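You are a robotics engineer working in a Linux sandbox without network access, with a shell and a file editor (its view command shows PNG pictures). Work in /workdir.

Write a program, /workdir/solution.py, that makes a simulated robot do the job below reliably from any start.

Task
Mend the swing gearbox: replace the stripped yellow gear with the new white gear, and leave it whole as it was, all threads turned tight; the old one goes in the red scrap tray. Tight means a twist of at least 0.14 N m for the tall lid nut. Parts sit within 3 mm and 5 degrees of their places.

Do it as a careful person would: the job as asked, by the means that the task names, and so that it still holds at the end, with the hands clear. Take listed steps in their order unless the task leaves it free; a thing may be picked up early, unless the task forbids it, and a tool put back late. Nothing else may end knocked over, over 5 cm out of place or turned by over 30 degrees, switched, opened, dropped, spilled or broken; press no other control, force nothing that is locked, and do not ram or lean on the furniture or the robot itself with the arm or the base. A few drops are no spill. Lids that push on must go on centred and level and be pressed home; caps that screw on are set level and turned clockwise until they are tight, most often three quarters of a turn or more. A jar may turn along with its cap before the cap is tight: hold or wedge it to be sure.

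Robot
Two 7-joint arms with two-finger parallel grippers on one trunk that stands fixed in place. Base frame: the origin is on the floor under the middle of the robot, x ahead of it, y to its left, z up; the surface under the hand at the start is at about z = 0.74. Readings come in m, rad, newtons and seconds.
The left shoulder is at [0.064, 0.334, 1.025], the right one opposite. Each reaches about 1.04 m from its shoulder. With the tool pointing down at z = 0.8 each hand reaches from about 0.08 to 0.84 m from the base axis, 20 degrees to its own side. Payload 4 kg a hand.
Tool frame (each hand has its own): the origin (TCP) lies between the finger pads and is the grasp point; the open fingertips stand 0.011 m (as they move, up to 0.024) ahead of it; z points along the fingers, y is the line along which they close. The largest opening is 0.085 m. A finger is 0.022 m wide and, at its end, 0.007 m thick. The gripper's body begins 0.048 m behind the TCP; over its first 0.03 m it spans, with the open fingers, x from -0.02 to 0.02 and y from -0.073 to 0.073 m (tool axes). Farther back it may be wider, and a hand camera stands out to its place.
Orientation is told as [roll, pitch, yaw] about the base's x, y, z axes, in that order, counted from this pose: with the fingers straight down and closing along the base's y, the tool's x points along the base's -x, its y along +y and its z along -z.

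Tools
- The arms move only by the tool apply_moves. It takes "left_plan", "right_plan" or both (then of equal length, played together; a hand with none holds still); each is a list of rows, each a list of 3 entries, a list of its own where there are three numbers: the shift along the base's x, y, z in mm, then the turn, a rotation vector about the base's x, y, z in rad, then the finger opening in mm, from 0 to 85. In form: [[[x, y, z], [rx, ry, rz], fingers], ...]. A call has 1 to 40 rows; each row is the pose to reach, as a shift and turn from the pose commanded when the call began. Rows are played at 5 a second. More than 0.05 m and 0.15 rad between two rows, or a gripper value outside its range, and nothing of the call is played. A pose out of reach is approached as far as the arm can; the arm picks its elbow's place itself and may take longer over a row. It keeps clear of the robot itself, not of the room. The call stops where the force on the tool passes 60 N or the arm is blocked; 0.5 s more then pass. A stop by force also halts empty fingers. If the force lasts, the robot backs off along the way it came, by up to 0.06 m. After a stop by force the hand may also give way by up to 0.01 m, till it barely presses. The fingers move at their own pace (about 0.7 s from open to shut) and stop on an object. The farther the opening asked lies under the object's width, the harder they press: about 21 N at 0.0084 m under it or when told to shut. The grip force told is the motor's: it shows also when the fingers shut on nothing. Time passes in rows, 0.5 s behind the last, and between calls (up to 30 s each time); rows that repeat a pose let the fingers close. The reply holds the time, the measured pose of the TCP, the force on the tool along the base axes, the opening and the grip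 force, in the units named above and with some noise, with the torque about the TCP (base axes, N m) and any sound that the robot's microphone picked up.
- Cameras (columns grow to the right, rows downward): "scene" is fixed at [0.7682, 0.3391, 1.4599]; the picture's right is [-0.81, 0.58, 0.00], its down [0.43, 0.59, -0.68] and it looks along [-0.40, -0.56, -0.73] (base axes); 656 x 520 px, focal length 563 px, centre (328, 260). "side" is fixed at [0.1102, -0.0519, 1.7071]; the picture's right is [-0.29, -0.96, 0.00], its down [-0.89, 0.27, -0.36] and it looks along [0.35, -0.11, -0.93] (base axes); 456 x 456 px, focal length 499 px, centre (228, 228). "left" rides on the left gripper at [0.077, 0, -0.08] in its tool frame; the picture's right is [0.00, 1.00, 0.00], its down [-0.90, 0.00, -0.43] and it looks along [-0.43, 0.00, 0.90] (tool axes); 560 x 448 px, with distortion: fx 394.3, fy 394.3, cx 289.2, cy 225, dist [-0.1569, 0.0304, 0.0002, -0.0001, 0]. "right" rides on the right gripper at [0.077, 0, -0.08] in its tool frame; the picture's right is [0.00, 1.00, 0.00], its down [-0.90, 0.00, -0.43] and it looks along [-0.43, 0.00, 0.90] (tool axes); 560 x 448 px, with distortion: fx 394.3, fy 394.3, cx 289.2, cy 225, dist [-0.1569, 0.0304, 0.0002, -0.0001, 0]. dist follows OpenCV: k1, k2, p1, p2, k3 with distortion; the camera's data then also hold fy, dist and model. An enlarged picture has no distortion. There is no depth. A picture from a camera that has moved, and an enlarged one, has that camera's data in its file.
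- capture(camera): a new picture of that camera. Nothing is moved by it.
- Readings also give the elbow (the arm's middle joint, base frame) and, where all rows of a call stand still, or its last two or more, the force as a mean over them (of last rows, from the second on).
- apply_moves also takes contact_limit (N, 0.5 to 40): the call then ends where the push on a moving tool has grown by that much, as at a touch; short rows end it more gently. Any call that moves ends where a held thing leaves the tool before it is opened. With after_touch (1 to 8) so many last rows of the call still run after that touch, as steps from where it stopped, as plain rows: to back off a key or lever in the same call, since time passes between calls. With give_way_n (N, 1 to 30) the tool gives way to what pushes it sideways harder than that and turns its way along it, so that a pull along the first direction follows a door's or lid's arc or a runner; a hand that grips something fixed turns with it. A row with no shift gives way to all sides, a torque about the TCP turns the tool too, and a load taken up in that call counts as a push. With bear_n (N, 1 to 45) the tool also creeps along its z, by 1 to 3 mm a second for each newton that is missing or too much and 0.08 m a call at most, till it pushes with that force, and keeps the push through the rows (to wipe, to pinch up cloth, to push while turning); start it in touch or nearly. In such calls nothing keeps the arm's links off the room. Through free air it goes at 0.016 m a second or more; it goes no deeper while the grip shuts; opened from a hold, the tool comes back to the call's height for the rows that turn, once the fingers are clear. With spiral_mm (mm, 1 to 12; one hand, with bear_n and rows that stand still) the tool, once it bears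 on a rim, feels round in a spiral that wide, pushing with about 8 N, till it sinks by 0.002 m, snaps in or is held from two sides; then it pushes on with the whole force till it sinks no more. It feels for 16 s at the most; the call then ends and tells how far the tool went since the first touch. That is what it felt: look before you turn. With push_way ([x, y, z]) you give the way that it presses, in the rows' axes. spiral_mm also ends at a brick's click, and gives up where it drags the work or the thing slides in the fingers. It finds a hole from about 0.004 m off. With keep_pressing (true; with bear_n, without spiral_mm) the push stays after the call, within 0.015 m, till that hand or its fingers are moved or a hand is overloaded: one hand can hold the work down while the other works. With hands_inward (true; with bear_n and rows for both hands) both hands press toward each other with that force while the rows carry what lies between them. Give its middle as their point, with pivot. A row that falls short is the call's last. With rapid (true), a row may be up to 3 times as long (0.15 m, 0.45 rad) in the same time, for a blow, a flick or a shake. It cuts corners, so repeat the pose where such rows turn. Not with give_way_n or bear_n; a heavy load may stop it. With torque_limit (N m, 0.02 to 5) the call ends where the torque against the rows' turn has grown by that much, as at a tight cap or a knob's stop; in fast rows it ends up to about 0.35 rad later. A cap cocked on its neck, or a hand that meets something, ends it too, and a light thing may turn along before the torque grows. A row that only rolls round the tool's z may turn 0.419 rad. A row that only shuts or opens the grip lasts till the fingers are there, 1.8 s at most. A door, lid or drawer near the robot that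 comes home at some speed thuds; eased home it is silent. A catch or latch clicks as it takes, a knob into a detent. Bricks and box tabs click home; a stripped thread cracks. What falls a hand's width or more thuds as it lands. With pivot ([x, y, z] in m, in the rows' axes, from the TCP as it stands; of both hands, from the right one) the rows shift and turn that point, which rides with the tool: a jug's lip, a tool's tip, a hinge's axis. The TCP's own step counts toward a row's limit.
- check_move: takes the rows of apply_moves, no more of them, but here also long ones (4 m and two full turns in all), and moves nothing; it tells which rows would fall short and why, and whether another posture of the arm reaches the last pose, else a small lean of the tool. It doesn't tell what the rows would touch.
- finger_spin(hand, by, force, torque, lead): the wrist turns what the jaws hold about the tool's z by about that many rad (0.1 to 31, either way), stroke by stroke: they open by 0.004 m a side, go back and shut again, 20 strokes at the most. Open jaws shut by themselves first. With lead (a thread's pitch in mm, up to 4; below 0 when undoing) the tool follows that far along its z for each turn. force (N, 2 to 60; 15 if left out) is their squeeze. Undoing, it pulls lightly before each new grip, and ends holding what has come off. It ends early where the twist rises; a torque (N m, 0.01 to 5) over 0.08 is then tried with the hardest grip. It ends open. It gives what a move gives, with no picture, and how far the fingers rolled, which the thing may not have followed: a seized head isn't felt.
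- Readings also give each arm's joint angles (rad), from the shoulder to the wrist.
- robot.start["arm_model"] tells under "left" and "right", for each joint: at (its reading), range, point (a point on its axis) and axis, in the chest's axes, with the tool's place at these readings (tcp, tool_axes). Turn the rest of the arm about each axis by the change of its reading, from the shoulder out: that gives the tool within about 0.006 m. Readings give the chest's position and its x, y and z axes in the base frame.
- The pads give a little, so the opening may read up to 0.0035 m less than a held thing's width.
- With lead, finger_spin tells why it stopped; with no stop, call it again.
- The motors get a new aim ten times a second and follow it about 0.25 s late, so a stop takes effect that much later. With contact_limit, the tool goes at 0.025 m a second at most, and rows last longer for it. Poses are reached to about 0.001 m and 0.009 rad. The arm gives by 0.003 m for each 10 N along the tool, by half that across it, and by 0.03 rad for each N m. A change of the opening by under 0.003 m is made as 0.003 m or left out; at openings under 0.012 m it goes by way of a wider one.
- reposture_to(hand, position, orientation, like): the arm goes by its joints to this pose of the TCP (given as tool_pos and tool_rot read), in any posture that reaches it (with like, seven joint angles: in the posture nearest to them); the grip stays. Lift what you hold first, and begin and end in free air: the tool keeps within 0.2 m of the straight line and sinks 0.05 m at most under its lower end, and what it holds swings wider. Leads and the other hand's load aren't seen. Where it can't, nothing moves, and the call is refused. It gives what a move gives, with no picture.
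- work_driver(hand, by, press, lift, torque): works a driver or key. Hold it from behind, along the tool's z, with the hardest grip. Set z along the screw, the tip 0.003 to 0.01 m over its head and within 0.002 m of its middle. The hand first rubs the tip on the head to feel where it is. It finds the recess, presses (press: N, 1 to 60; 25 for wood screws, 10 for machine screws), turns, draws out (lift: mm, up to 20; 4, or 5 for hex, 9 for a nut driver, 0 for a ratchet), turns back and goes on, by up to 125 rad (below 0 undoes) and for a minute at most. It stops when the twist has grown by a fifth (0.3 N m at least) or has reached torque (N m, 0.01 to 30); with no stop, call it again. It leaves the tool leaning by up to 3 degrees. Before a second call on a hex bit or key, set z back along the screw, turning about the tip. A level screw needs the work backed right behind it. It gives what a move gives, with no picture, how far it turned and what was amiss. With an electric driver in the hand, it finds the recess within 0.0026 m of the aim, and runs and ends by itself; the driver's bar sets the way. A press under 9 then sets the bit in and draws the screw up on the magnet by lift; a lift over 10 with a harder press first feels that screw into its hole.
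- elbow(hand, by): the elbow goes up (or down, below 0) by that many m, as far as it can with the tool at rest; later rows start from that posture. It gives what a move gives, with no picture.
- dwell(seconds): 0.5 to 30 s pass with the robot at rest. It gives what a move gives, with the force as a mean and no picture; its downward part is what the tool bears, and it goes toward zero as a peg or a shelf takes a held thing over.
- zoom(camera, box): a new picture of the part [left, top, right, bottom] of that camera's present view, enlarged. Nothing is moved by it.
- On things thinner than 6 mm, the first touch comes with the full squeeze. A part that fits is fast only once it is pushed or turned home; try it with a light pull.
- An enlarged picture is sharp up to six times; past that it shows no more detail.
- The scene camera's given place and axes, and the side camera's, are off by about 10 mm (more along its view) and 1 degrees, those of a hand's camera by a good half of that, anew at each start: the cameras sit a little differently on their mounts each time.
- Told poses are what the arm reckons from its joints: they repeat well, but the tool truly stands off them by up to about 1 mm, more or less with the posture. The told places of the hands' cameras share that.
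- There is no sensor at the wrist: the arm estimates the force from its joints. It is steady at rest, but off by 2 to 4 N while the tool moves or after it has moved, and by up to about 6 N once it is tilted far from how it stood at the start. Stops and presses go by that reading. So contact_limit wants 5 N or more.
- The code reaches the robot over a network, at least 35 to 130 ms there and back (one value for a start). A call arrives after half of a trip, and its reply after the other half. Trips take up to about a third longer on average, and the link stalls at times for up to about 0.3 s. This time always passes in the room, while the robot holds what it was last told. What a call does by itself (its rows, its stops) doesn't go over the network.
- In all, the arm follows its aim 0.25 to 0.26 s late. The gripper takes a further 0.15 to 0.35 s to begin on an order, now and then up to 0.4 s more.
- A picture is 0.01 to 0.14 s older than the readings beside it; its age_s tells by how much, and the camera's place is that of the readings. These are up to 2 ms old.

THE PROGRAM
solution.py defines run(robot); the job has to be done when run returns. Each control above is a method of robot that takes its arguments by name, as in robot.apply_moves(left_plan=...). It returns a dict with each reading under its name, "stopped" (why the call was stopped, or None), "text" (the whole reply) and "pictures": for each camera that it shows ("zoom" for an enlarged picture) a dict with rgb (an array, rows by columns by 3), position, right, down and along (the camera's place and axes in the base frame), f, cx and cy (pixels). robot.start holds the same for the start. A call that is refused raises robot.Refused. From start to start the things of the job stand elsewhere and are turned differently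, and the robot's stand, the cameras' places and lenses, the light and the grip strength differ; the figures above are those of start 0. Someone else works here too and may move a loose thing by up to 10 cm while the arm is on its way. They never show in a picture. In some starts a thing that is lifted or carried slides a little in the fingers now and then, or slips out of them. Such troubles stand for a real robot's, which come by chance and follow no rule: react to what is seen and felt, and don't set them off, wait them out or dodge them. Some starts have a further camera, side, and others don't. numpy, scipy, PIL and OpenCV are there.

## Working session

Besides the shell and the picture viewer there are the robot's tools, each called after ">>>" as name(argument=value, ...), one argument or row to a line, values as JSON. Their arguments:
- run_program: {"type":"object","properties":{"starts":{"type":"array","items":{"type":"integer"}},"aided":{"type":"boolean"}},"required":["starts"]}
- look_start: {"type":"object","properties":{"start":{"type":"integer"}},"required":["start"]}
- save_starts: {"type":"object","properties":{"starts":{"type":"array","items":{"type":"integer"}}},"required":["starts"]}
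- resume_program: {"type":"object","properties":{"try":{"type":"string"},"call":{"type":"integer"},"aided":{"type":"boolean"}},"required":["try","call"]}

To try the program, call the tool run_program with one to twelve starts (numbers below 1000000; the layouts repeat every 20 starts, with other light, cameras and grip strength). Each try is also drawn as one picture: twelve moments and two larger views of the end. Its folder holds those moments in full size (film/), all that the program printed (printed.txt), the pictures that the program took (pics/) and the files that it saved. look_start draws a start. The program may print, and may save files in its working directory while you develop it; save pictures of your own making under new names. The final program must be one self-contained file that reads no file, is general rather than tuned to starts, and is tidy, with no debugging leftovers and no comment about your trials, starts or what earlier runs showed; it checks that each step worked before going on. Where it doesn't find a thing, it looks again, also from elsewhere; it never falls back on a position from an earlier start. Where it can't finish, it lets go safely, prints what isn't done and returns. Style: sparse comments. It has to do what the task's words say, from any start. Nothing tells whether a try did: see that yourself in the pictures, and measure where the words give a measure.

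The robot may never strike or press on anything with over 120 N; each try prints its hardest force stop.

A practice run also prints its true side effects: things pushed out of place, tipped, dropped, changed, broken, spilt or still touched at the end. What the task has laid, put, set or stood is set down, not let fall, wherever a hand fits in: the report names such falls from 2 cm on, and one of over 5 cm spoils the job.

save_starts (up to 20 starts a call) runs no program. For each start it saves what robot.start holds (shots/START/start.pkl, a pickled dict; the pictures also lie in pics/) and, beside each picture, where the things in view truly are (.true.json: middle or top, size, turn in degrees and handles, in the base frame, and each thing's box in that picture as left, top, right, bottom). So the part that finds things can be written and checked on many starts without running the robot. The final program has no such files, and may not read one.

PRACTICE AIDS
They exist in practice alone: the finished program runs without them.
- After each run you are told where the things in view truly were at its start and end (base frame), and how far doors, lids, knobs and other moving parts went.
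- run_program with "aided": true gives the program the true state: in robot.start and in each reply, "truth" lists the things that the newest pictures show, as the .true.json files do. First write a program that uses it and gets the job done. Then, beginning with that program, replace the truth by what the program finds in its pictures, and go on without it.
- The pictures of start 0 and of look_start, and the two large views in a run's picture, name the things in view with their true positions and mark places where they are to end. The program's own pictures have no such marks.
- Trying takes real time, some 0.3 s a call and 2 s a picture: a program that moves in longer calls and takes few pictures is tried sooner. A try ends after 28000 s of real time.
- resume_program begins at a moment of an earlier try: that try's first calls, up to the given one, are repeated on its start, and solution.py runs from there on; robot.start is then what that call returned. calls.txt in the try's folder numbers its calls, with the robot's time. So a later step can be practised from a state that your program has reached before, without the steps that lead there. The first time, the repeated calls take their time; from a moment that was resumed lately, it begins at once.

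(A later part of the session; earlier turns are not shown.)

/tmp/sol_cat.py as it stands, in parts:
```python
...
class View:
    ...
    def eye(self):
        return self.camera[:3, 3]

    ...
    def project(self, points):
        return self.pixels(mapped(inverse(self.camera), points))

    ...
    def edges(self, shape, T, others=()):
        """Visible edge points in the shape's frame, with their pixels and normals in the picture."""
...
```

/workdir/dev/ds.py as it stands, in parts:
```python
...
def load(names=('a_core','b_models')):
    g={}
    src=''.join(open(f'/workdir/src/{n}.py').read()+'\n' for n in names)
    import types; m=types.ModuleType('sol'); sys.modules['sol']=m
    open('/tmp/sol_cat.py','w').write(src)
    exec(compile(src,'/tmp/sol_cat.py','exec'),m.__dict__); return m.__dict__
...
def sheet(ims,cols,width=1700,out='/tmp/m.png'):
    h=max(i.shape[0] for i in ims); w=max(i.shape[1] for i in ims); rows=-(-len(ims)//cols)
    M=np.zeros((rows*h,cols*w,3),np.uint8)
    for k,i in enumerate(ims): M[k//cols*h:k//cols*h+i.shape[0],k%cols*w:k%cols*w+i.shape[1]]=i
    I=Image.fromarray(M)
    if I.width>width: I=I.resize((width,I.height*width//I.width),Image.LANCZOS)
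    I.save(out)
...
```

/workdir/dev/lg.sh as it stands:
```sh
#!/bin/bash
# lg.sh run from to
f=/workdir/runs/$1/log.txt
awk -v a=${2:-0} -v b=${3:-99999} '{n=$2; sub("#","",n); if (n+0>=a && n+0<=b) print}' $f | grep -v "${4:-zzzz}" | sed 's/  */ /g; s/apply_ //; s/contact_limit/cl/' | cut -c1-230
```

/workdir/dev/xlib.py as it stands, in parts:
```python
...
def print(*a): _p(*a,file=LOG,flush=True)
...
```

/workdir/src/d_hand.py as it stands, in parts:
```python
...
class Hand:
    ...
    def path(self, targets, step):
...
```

View /tmp/m.png

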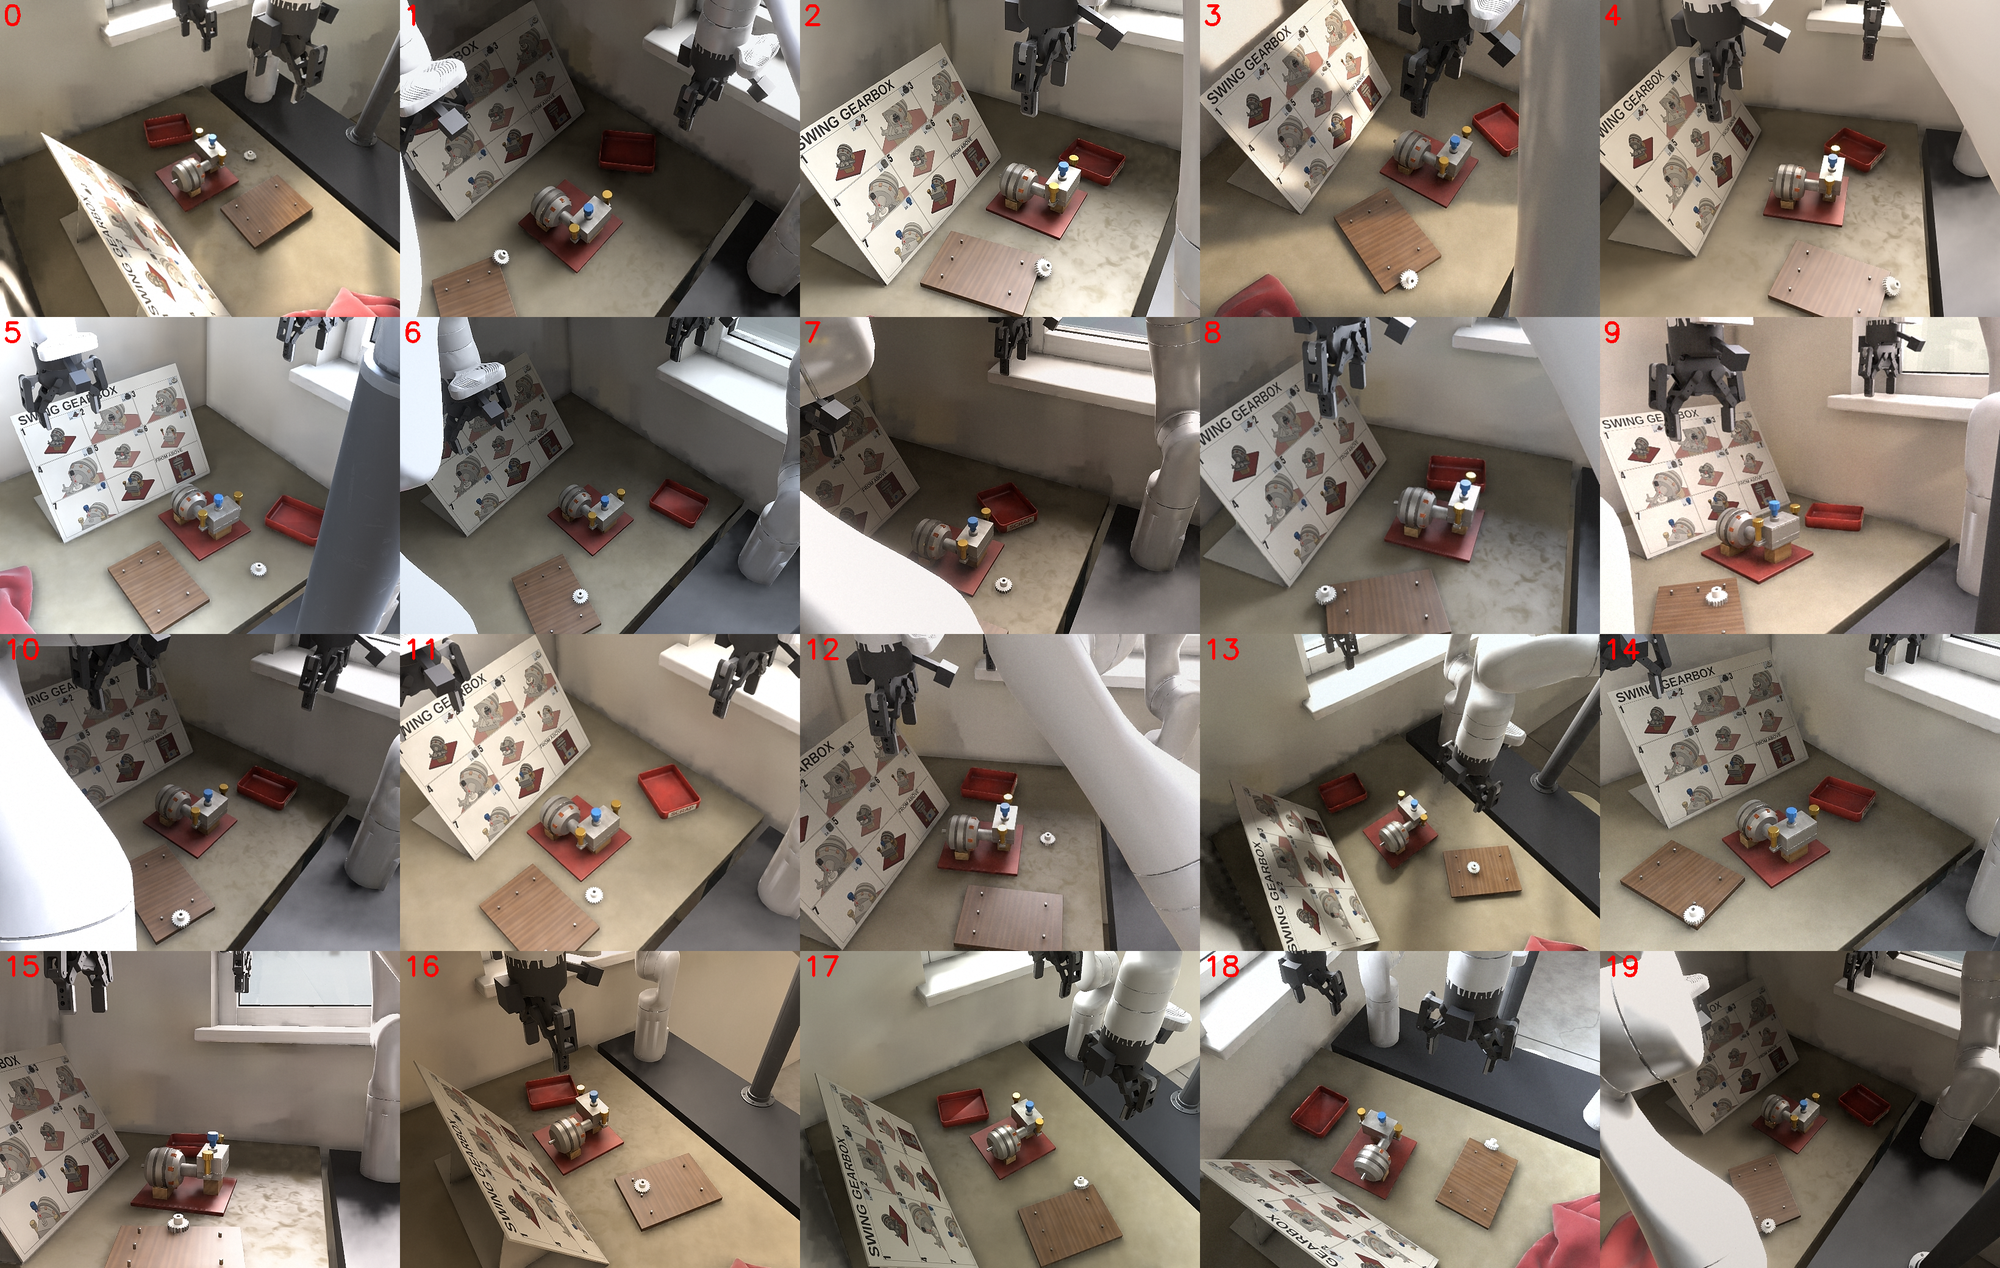

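```bash
cd /workdir && cat > /tmp/s.py <<'E'
import pickle,cv2,numpy as np,sys
sys.path.insert(0,'dev')
from ds import *
g=load(); ims=[]
pts={15:(323,128),17:(195,67),9:(371,128),13:(172,108),0:(164,62),5:(476,87),7:(320,76),10:(413,50),11:(400,25),1:(402,62),14:(398,33),19:(392,57)}
A=np.zeros((3,3)); b=np.zeros(3); rays={}
for s,uv in pts.items():
    st=pickle.load(open(f'shots/{s}/start.pkl','rb')); p=st['pictures']['scene']
    C=g['told_camera'](p); d=C[:3,:3]@np.r_[(uv[0]-p['cx'])/p['f'],(uv[1]-p['cy'])/p['f'],1]; d/=np.linalg.norm(d)
    P=np.eye(3)-np.outer(d,d); A+=P; b+=P@C[:3,3]; rays[s]=(C[:3,3],d,p)
x=np.linalg.solve(A,b); print(x)
for s,(o,d,p) in rays.items():
    print(s,o+d*((x-o)@d)-x, 'at same z', o+d*(x[2]-o[2])/d[2])
    v=g['View'](p,np.eye(4)); im=np.array(p['rgb']).copy()
    def line(a,b,c): 
        u=v.project(np.array([a,b],float)); cv2.line(im,tuple(u[0].astype(int).tolist()),tuple(u[1].astype(int).tolist()),c,1)
    line(x,x-[300,0,0],(255,0,0)); line(x,x-[0,0,30],(255,0,0)); line(x,x-[0,60,0],(255,0,0))
    for y in(-500,-550,-600): line((200,y,740),(700,y,740),(0,255,0))
    ims.append(im)
sheet(ims,4,2000)
E
python3 /tmp/s.py
```

```text
[ 494.286 -445.729 1046.243]
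15 [-3.323 -0.918  1.37 ] at same z [ 496.442 -468.537 1046.243]
17 [ 3.749  3.416 -7.262] at same z [ 501.732 -430.933 1046.243]
9 [ -6.267  -2.607 -17.822] at same z [ 377.404 -304.295 1046.243]
13 [ -2.488 -21.363  29.097] at same z [ 478.9   -505.22  1046.243]
0 [10.816 -3.89   0.538] at same z [ 504.759 -450.645 1046.243]
5 [-30.08  -44.771  29.299] at same z [ 506.236 -537.911 1046.243]
7 [ 0.938  1.082 -1.329] at same z [ 493.868 -441.84  1046.243]
10 [-40.55  -12.855 -21.75 ] at same z [ 428.686 -416.366 1046.243]
11 [40.551 36.766 -4.903] at same z [ 529.245 -402.141 1046.243]
1 [  5.124  16.08  -13.619] at same z [ 489.783 -415.046 1046.243]
14 [44.364 33.183 20.432] at same z [ 581.46  -457.2   1046.243]
19 [-22.834  -4.124 -14.051] at same z [ 458.78  -427.558 1046.243]
```

View /tmp/m.png

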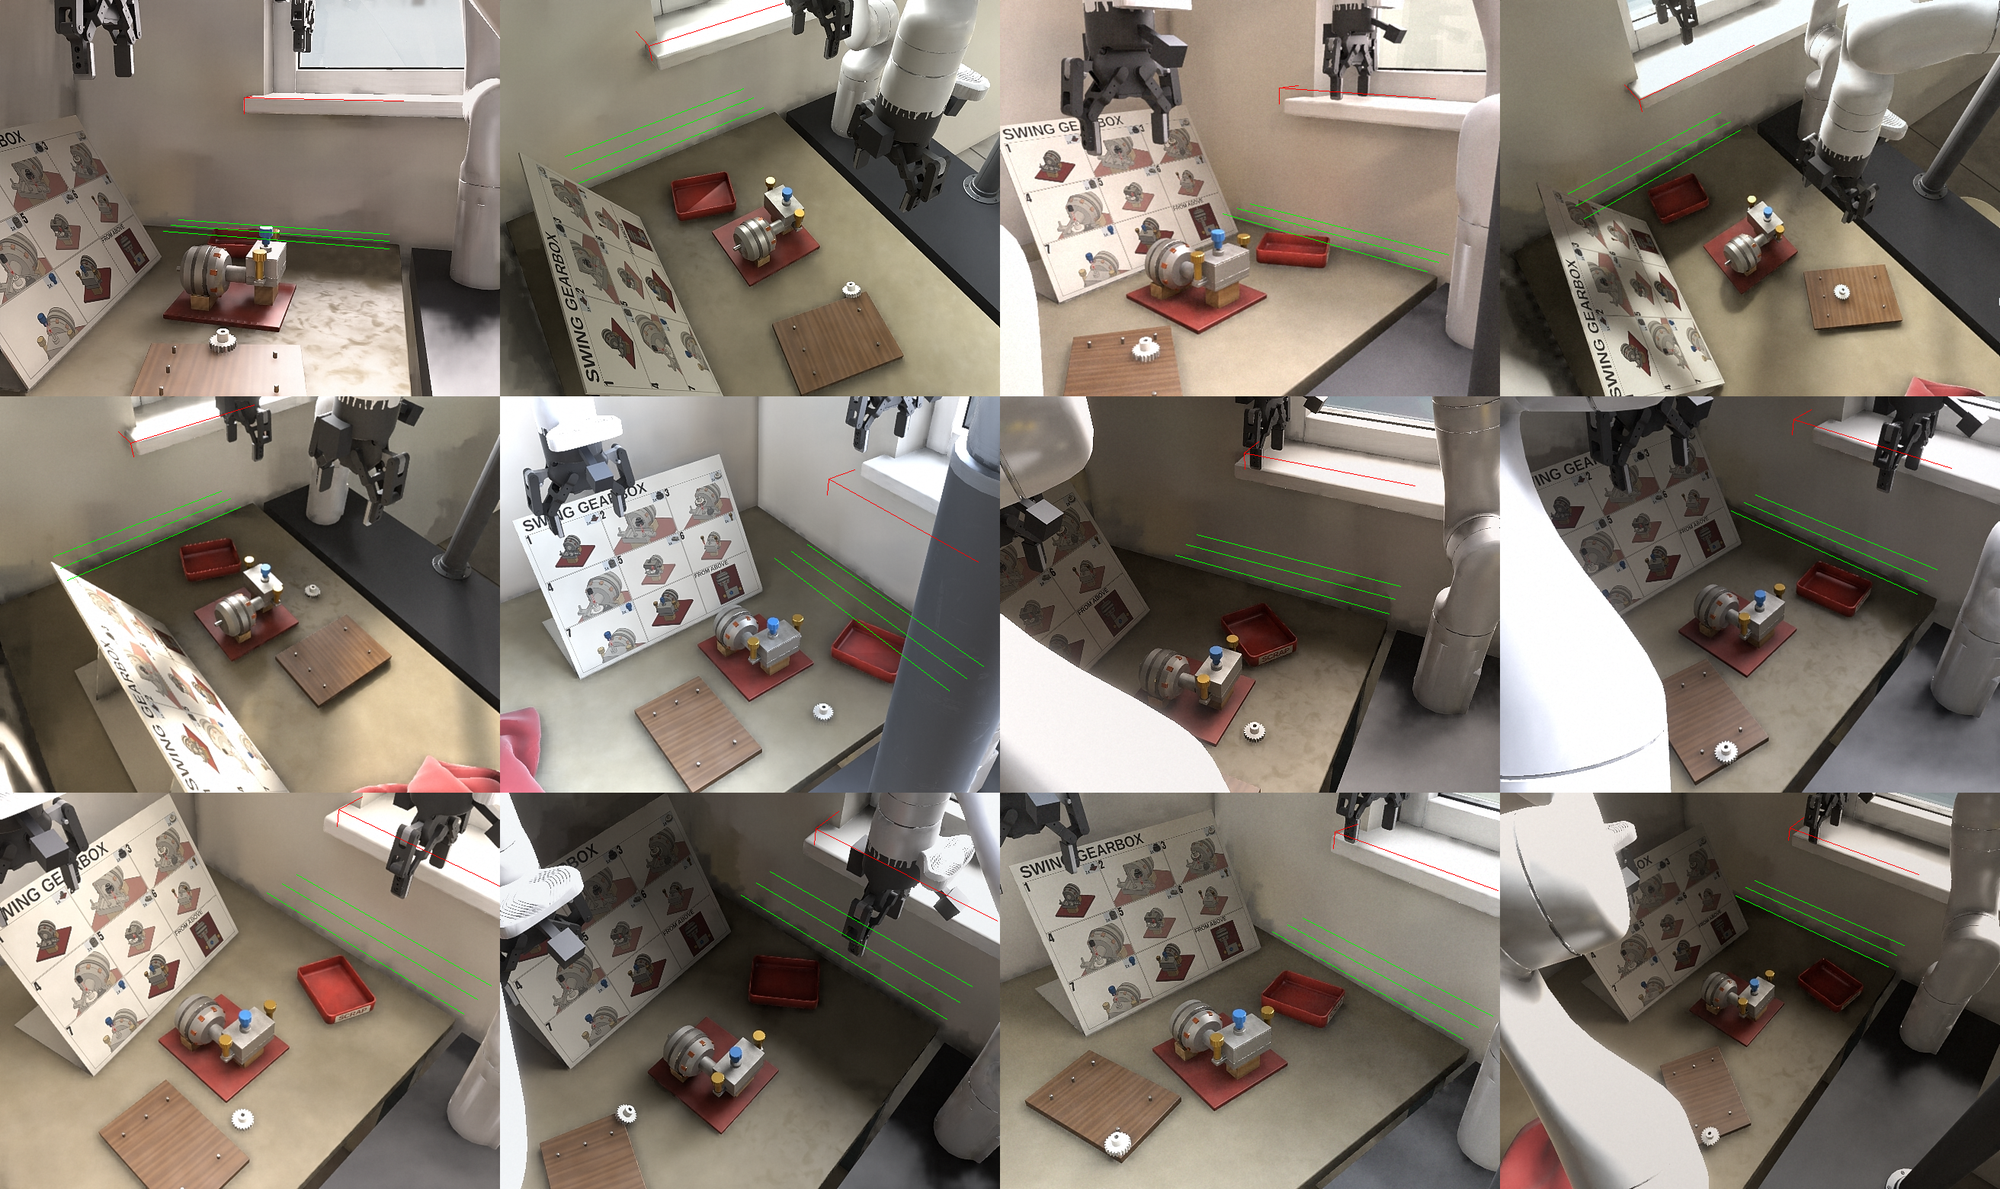

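```bash
cd /workdir
grep -n "screw lid" runs/025_start1/log.txt | head; dev/lg.sh 025_start1 62 72 "fit \|look \|TRUE" | cut -c1-150; echo; awk '/ screw lid/{f=1} f' runs/025_start1/log.txt | grep -v "fit \|look " | sed 's/  */ /g; s/apply_ //' | cut -c1-260 | head -24
```

```text
157: 145.6 #77 unscrew lid nut
191: 244.2 #99   -> unscrew lid nut None [ 391.33 -108.21  811.17] r[0.0, -0.001, 0.029]
239: 280.0 #117 unscrew lid nut
272: 378.4 #139   -> unscrew lid nut None [ 391.63 -206.03  810.97] r[0.001, -0.001, 0.015]
622: 615.9 #272 screw lid nut
649: 689.8 #290   -> screw lid nut False [ 390.4  -108.18  801.89] r[0.002, -0.001, -0.003]
673: 706.8 #301 unscrew lid nut
713: 806.3 #323   -> unscrew lid nut None [ 389.86 -108.01  810.97] r[0.001, 0.0, -0.002]
737: 820.5 #330 screw lid nut
759: 874.7 #344   -> screw lid nut False [ 390.23 -108.52  801.9 ] r[0.002, -0.001, -0.003]
 123.5 #62 22 {'cl': 10} [402.5 163.7 809.2] [0.0, -0.017, 1.52] F [-2. -0.5 -0.4] Tz 0.07 w20.1 g29 ey0.01 q7 -2.16
 123.5 #64 sight_held knob was [ -0.31 -0.54 -35.06] r[0.002, -0.008, 3.137]
 123.5 #64 -> sight_held knob 0.6617569 local [ -0.37 -0.1 -35.06] r[0.003, -0.009, 3.137]
 123.5 #64 -> track board True [444.65 107.3 740.18] r[0.0, -0.0, -0.435]
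 123.5 #64 lower knob
 125.3 #65 3 [402.3 164.1 803.5] [0.0, -0.017, 1.529] F [-1.9 -1.1 -0.7] Tz 0.19 w20.1 g29 ey0.01 q7 -2.15
 128.0 #66 10 {'cl': 6} [403.2 164.4 787.2] [0.0, -0.02, 1.529] F [-1.6 -2. 2.2] Tz 0.06 w20.1 g29 ey0.01 q7 -2.14
 128.0 #66 -> lower knob True [403.31 164.72 752.14] r[0.003, 0.011, -1.617]
 129.4 #67 2 [403.1 164.3 785.5] [0.003, -0.016, 1.536] F [-1.5 -1. -1.4] Tz -0.06 w33.4 g0 ey0.01 q7 -2.14
 131.0 #68 5 [402.9 163.8 815.6] [0.003, -0.016, 1.536] F [-2.8 -1.5 -2.4] Tz -0.11 w33.4 g0 ey0.00 q7 -2.16
 131.0 #70 -> track board True [444.91 106.86 740.22] r[0.0, -0.0, -0.441]
 131.0 #70 -> sight knob True local [-62.49 34.52 12.23] r[0.0, -0.0, -1.173]
 131.0 #70 -> put knob True [403.14 164.76 752.44] r[0.0, -0.0, -1.614]
 131.0 #70 take lid nut
 135.0 #71 14 [ 390.1 -108.1 897.8] [-0.002, -0.007, 3.14] F [-0.6 -1.2 0.6] Tz -0.11 w43.7 g0 ey-0.20 q7 -0.38
 136.7 #72 5 {'cl': 10} [ 390. -107.7 879.9] [0.0, -0.007, 3.136] F [-1. -2.1 1.3] Tz -0.03 w43.7 g0 ey-0.20 q7 -0.37

 615.9 #272 screw lid nut
 619.7 #273 TRUE tall lid nut (0.39, -0.108, 0.825) -98.0 0
 619.7 #273 16 [ 390.9 -107.7 858.6] [-0.004, -0.002, 0.895] F [ 1.2 0.5 -4.6] Tz -0.04 w20.1 g30 ey-0.04 q7 -1.98
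 621.6 #274 2 [ 390.9 -107.7 858.7] [-0.004, -0.002, 0.893] F [-0.8 -1.4 -0.3] Tz -0.06 w30.8 g0 ey-0.04 q7 -1.99
 629.0 #275 34 [ 390.5 -108.5 859.5] [-0.002, -0.002, -0.382] F [-1.1 -2.1 -1.2] Tz -0.07 w30.8 g0 ey-0.24 q7 2.11
 630.4 #276 2 [ 390.6 -108.5 859.4] [-0.002, -0.002, -0.382] F [-1.3 -2.1 -1.4] Tz -0.04 w19.4 g14 ey-0.24 q7 2.11
 639.5 #277 TRUE tall lid nut (0.39, -0.108, 0.824) -25.0 0
 639.5 #277 TRUE tall lid nut (0.483, 0.042, 0.772) -62.0 0
 639.5 #277 34 {'torque_limit': 0.12} [ 390.6 -108.4 858.9] [0.0, -0.002, 0.895] F [-0.1 -2.5 0. ] Tz -0.15 w19.4 g14 ey-0.04 q7 -1.98
 640.9 #278 2 [ 390.6 -108.4 858.9] [0.0, -0.002, 0.895] F [ 0.1 -2.2 -0.1] Tz -0.14 w30.8 g0 ey-0.04 q7 -1.98
 648.3 #279 34 [ 390.3 -108.3 858.5] [-0.002, -0.002, -0.382] F [ 0.7 -2.2 -0.9] Tz -0.15 w30.8 g0 ey-0.24 q7 2.11
 649.7 #280 2 [ 390.2 -108.3 858.6] [-0.002, -0.002, -0.384] F [ 0.7 -2.3 -0.9] Tz -0.15 w20.1 g14 ey-0.24 q7 2.11
 651.8 #281 TRUE tall lid nut (0.39, -0.108, 0.824) -64.0 0
 651.8 #281 34 {'torque_limit': 0.12} [ 390.5 -108.1 858.5] [-0.002, 0.0, -1.075] F [-0.7 -0.9 1. ] Tz -0.08 w20.1 g14 ey-0.22 q7 1.52 stopped in row 6 (right hand): the torque grew by the amount asked; the commanded pose is now the measured one
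 653.3 #282 2 [ 390.4 -108.1 858.5] [-0.002, 0.0, -1.075] F [-0.7 -0.9 1. ] Tz -0.08 w30.8 g0 ey-0.22 q7 1.52
 656.3 #283 12 [ 390. -108.1 856. ] [0.0, 0.0, -2.785] F [-0.1 -1.5 -0.8] Tz -0.12 w30.8 g0 ey-0.17 q7 0.12
 664.3 #284 TRUE tall lid nut (0.39, -0.108, 0.824) -179.0 0
 664.3 #284 finger 0 {'by': 2.0, 'force': 20, 'torque': 0.2, 'lead': 0.8} [ 390.5 -107.9 855.7] [0.002, -0.002, 1.499] F [-1.1 -0.2 -2.1] Tz -0.04 w29.6 g0 ey-0.12 q7 -1.67 fingers rolled: 2.007 strokes: 2
 665.3 #285 2 [ 390.5 -107.9 855.6] [0.002, -0.002, 1.499] F [-1. -0.3 -2.3] Tz -0.03 w29.6 g0 ey-0.12 q7 -1.67
 668.8 #286 14 [ 391.1 -108.3 856.4] [0.002, 0.004, -2.784] F [-0.5 -0.5 -1.4] Tz -0.03 w29.6 g0 ey-0.20 q7 -0.07
 676.8 #287 TRUE tall lid nut (0.39, -0.108, 0.824) 67.0 0
 676.8 #287 TRUE tall lid nut (0.483, 0.042, 0.772) -62.0 0
 676.8 #287 finger 0 {'by': 2.0, 'force': 20, 'torque': 0.17, 'lead': 0.8} [ 390.5 -109. 856. ] [-0.002, -0.002, 1.501] F [-0.8 -1. 0.5] Tz -0.1 w29.3 g0 ey-0.15 q7 -1.78 fingers rolled: 2.007 strokes: 2
 678.3 #288 2 [ 390.5 -109. 856. ] [-0.002, -0.002, 1.501] F [-0.8 -1. 0.5] Tz -0.1 w32.3 g0 ey-0.15 q7 -1.78
```

```bash
cd /workdir && cat > /tmp/s.py <<'E'
import pickle,cv2,numpy as np,sys
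sys.path.insert(0,'dev')
from ds import *
g=load(); ims=[]
block,disc,Shape=g['block'],g['disc'],g['Shape']
S=Shape([disc(39,72,135,sides=12),disc(47,135,330,sides=12),block(-102,-58,-20,20,62,112),block(-70,-30,-12,12,85,125),block(-100,-30,-48,48,150,185)],2)
for r in ('026_start3','026_start6','026_start12'):
  for k in range(3):
    P,H=pickle.load(open(f'runs/{r}/grip{k}.pkl','rb')); p=P['zoom']
    v=g['View'](p,np.eye(4)); im=(255*(np.array(p['rgb'])/255)**0.6).astype(np.uint8).copy()
    for sh,c in ((S,(255,0,0)),(Shape(g['gripper'](30).prisms[:6],2),(0,255,0))):
        pts,uv,n=v.edges(sh,H)
        for q in uv: cv2.circle(im,tuple(q.astype(int).tolist()),1,c,-1)
    ims.append(im)
sheet(ims,3,1800)
E
python3 /tmp/s.py
```

```text
(no output)
```

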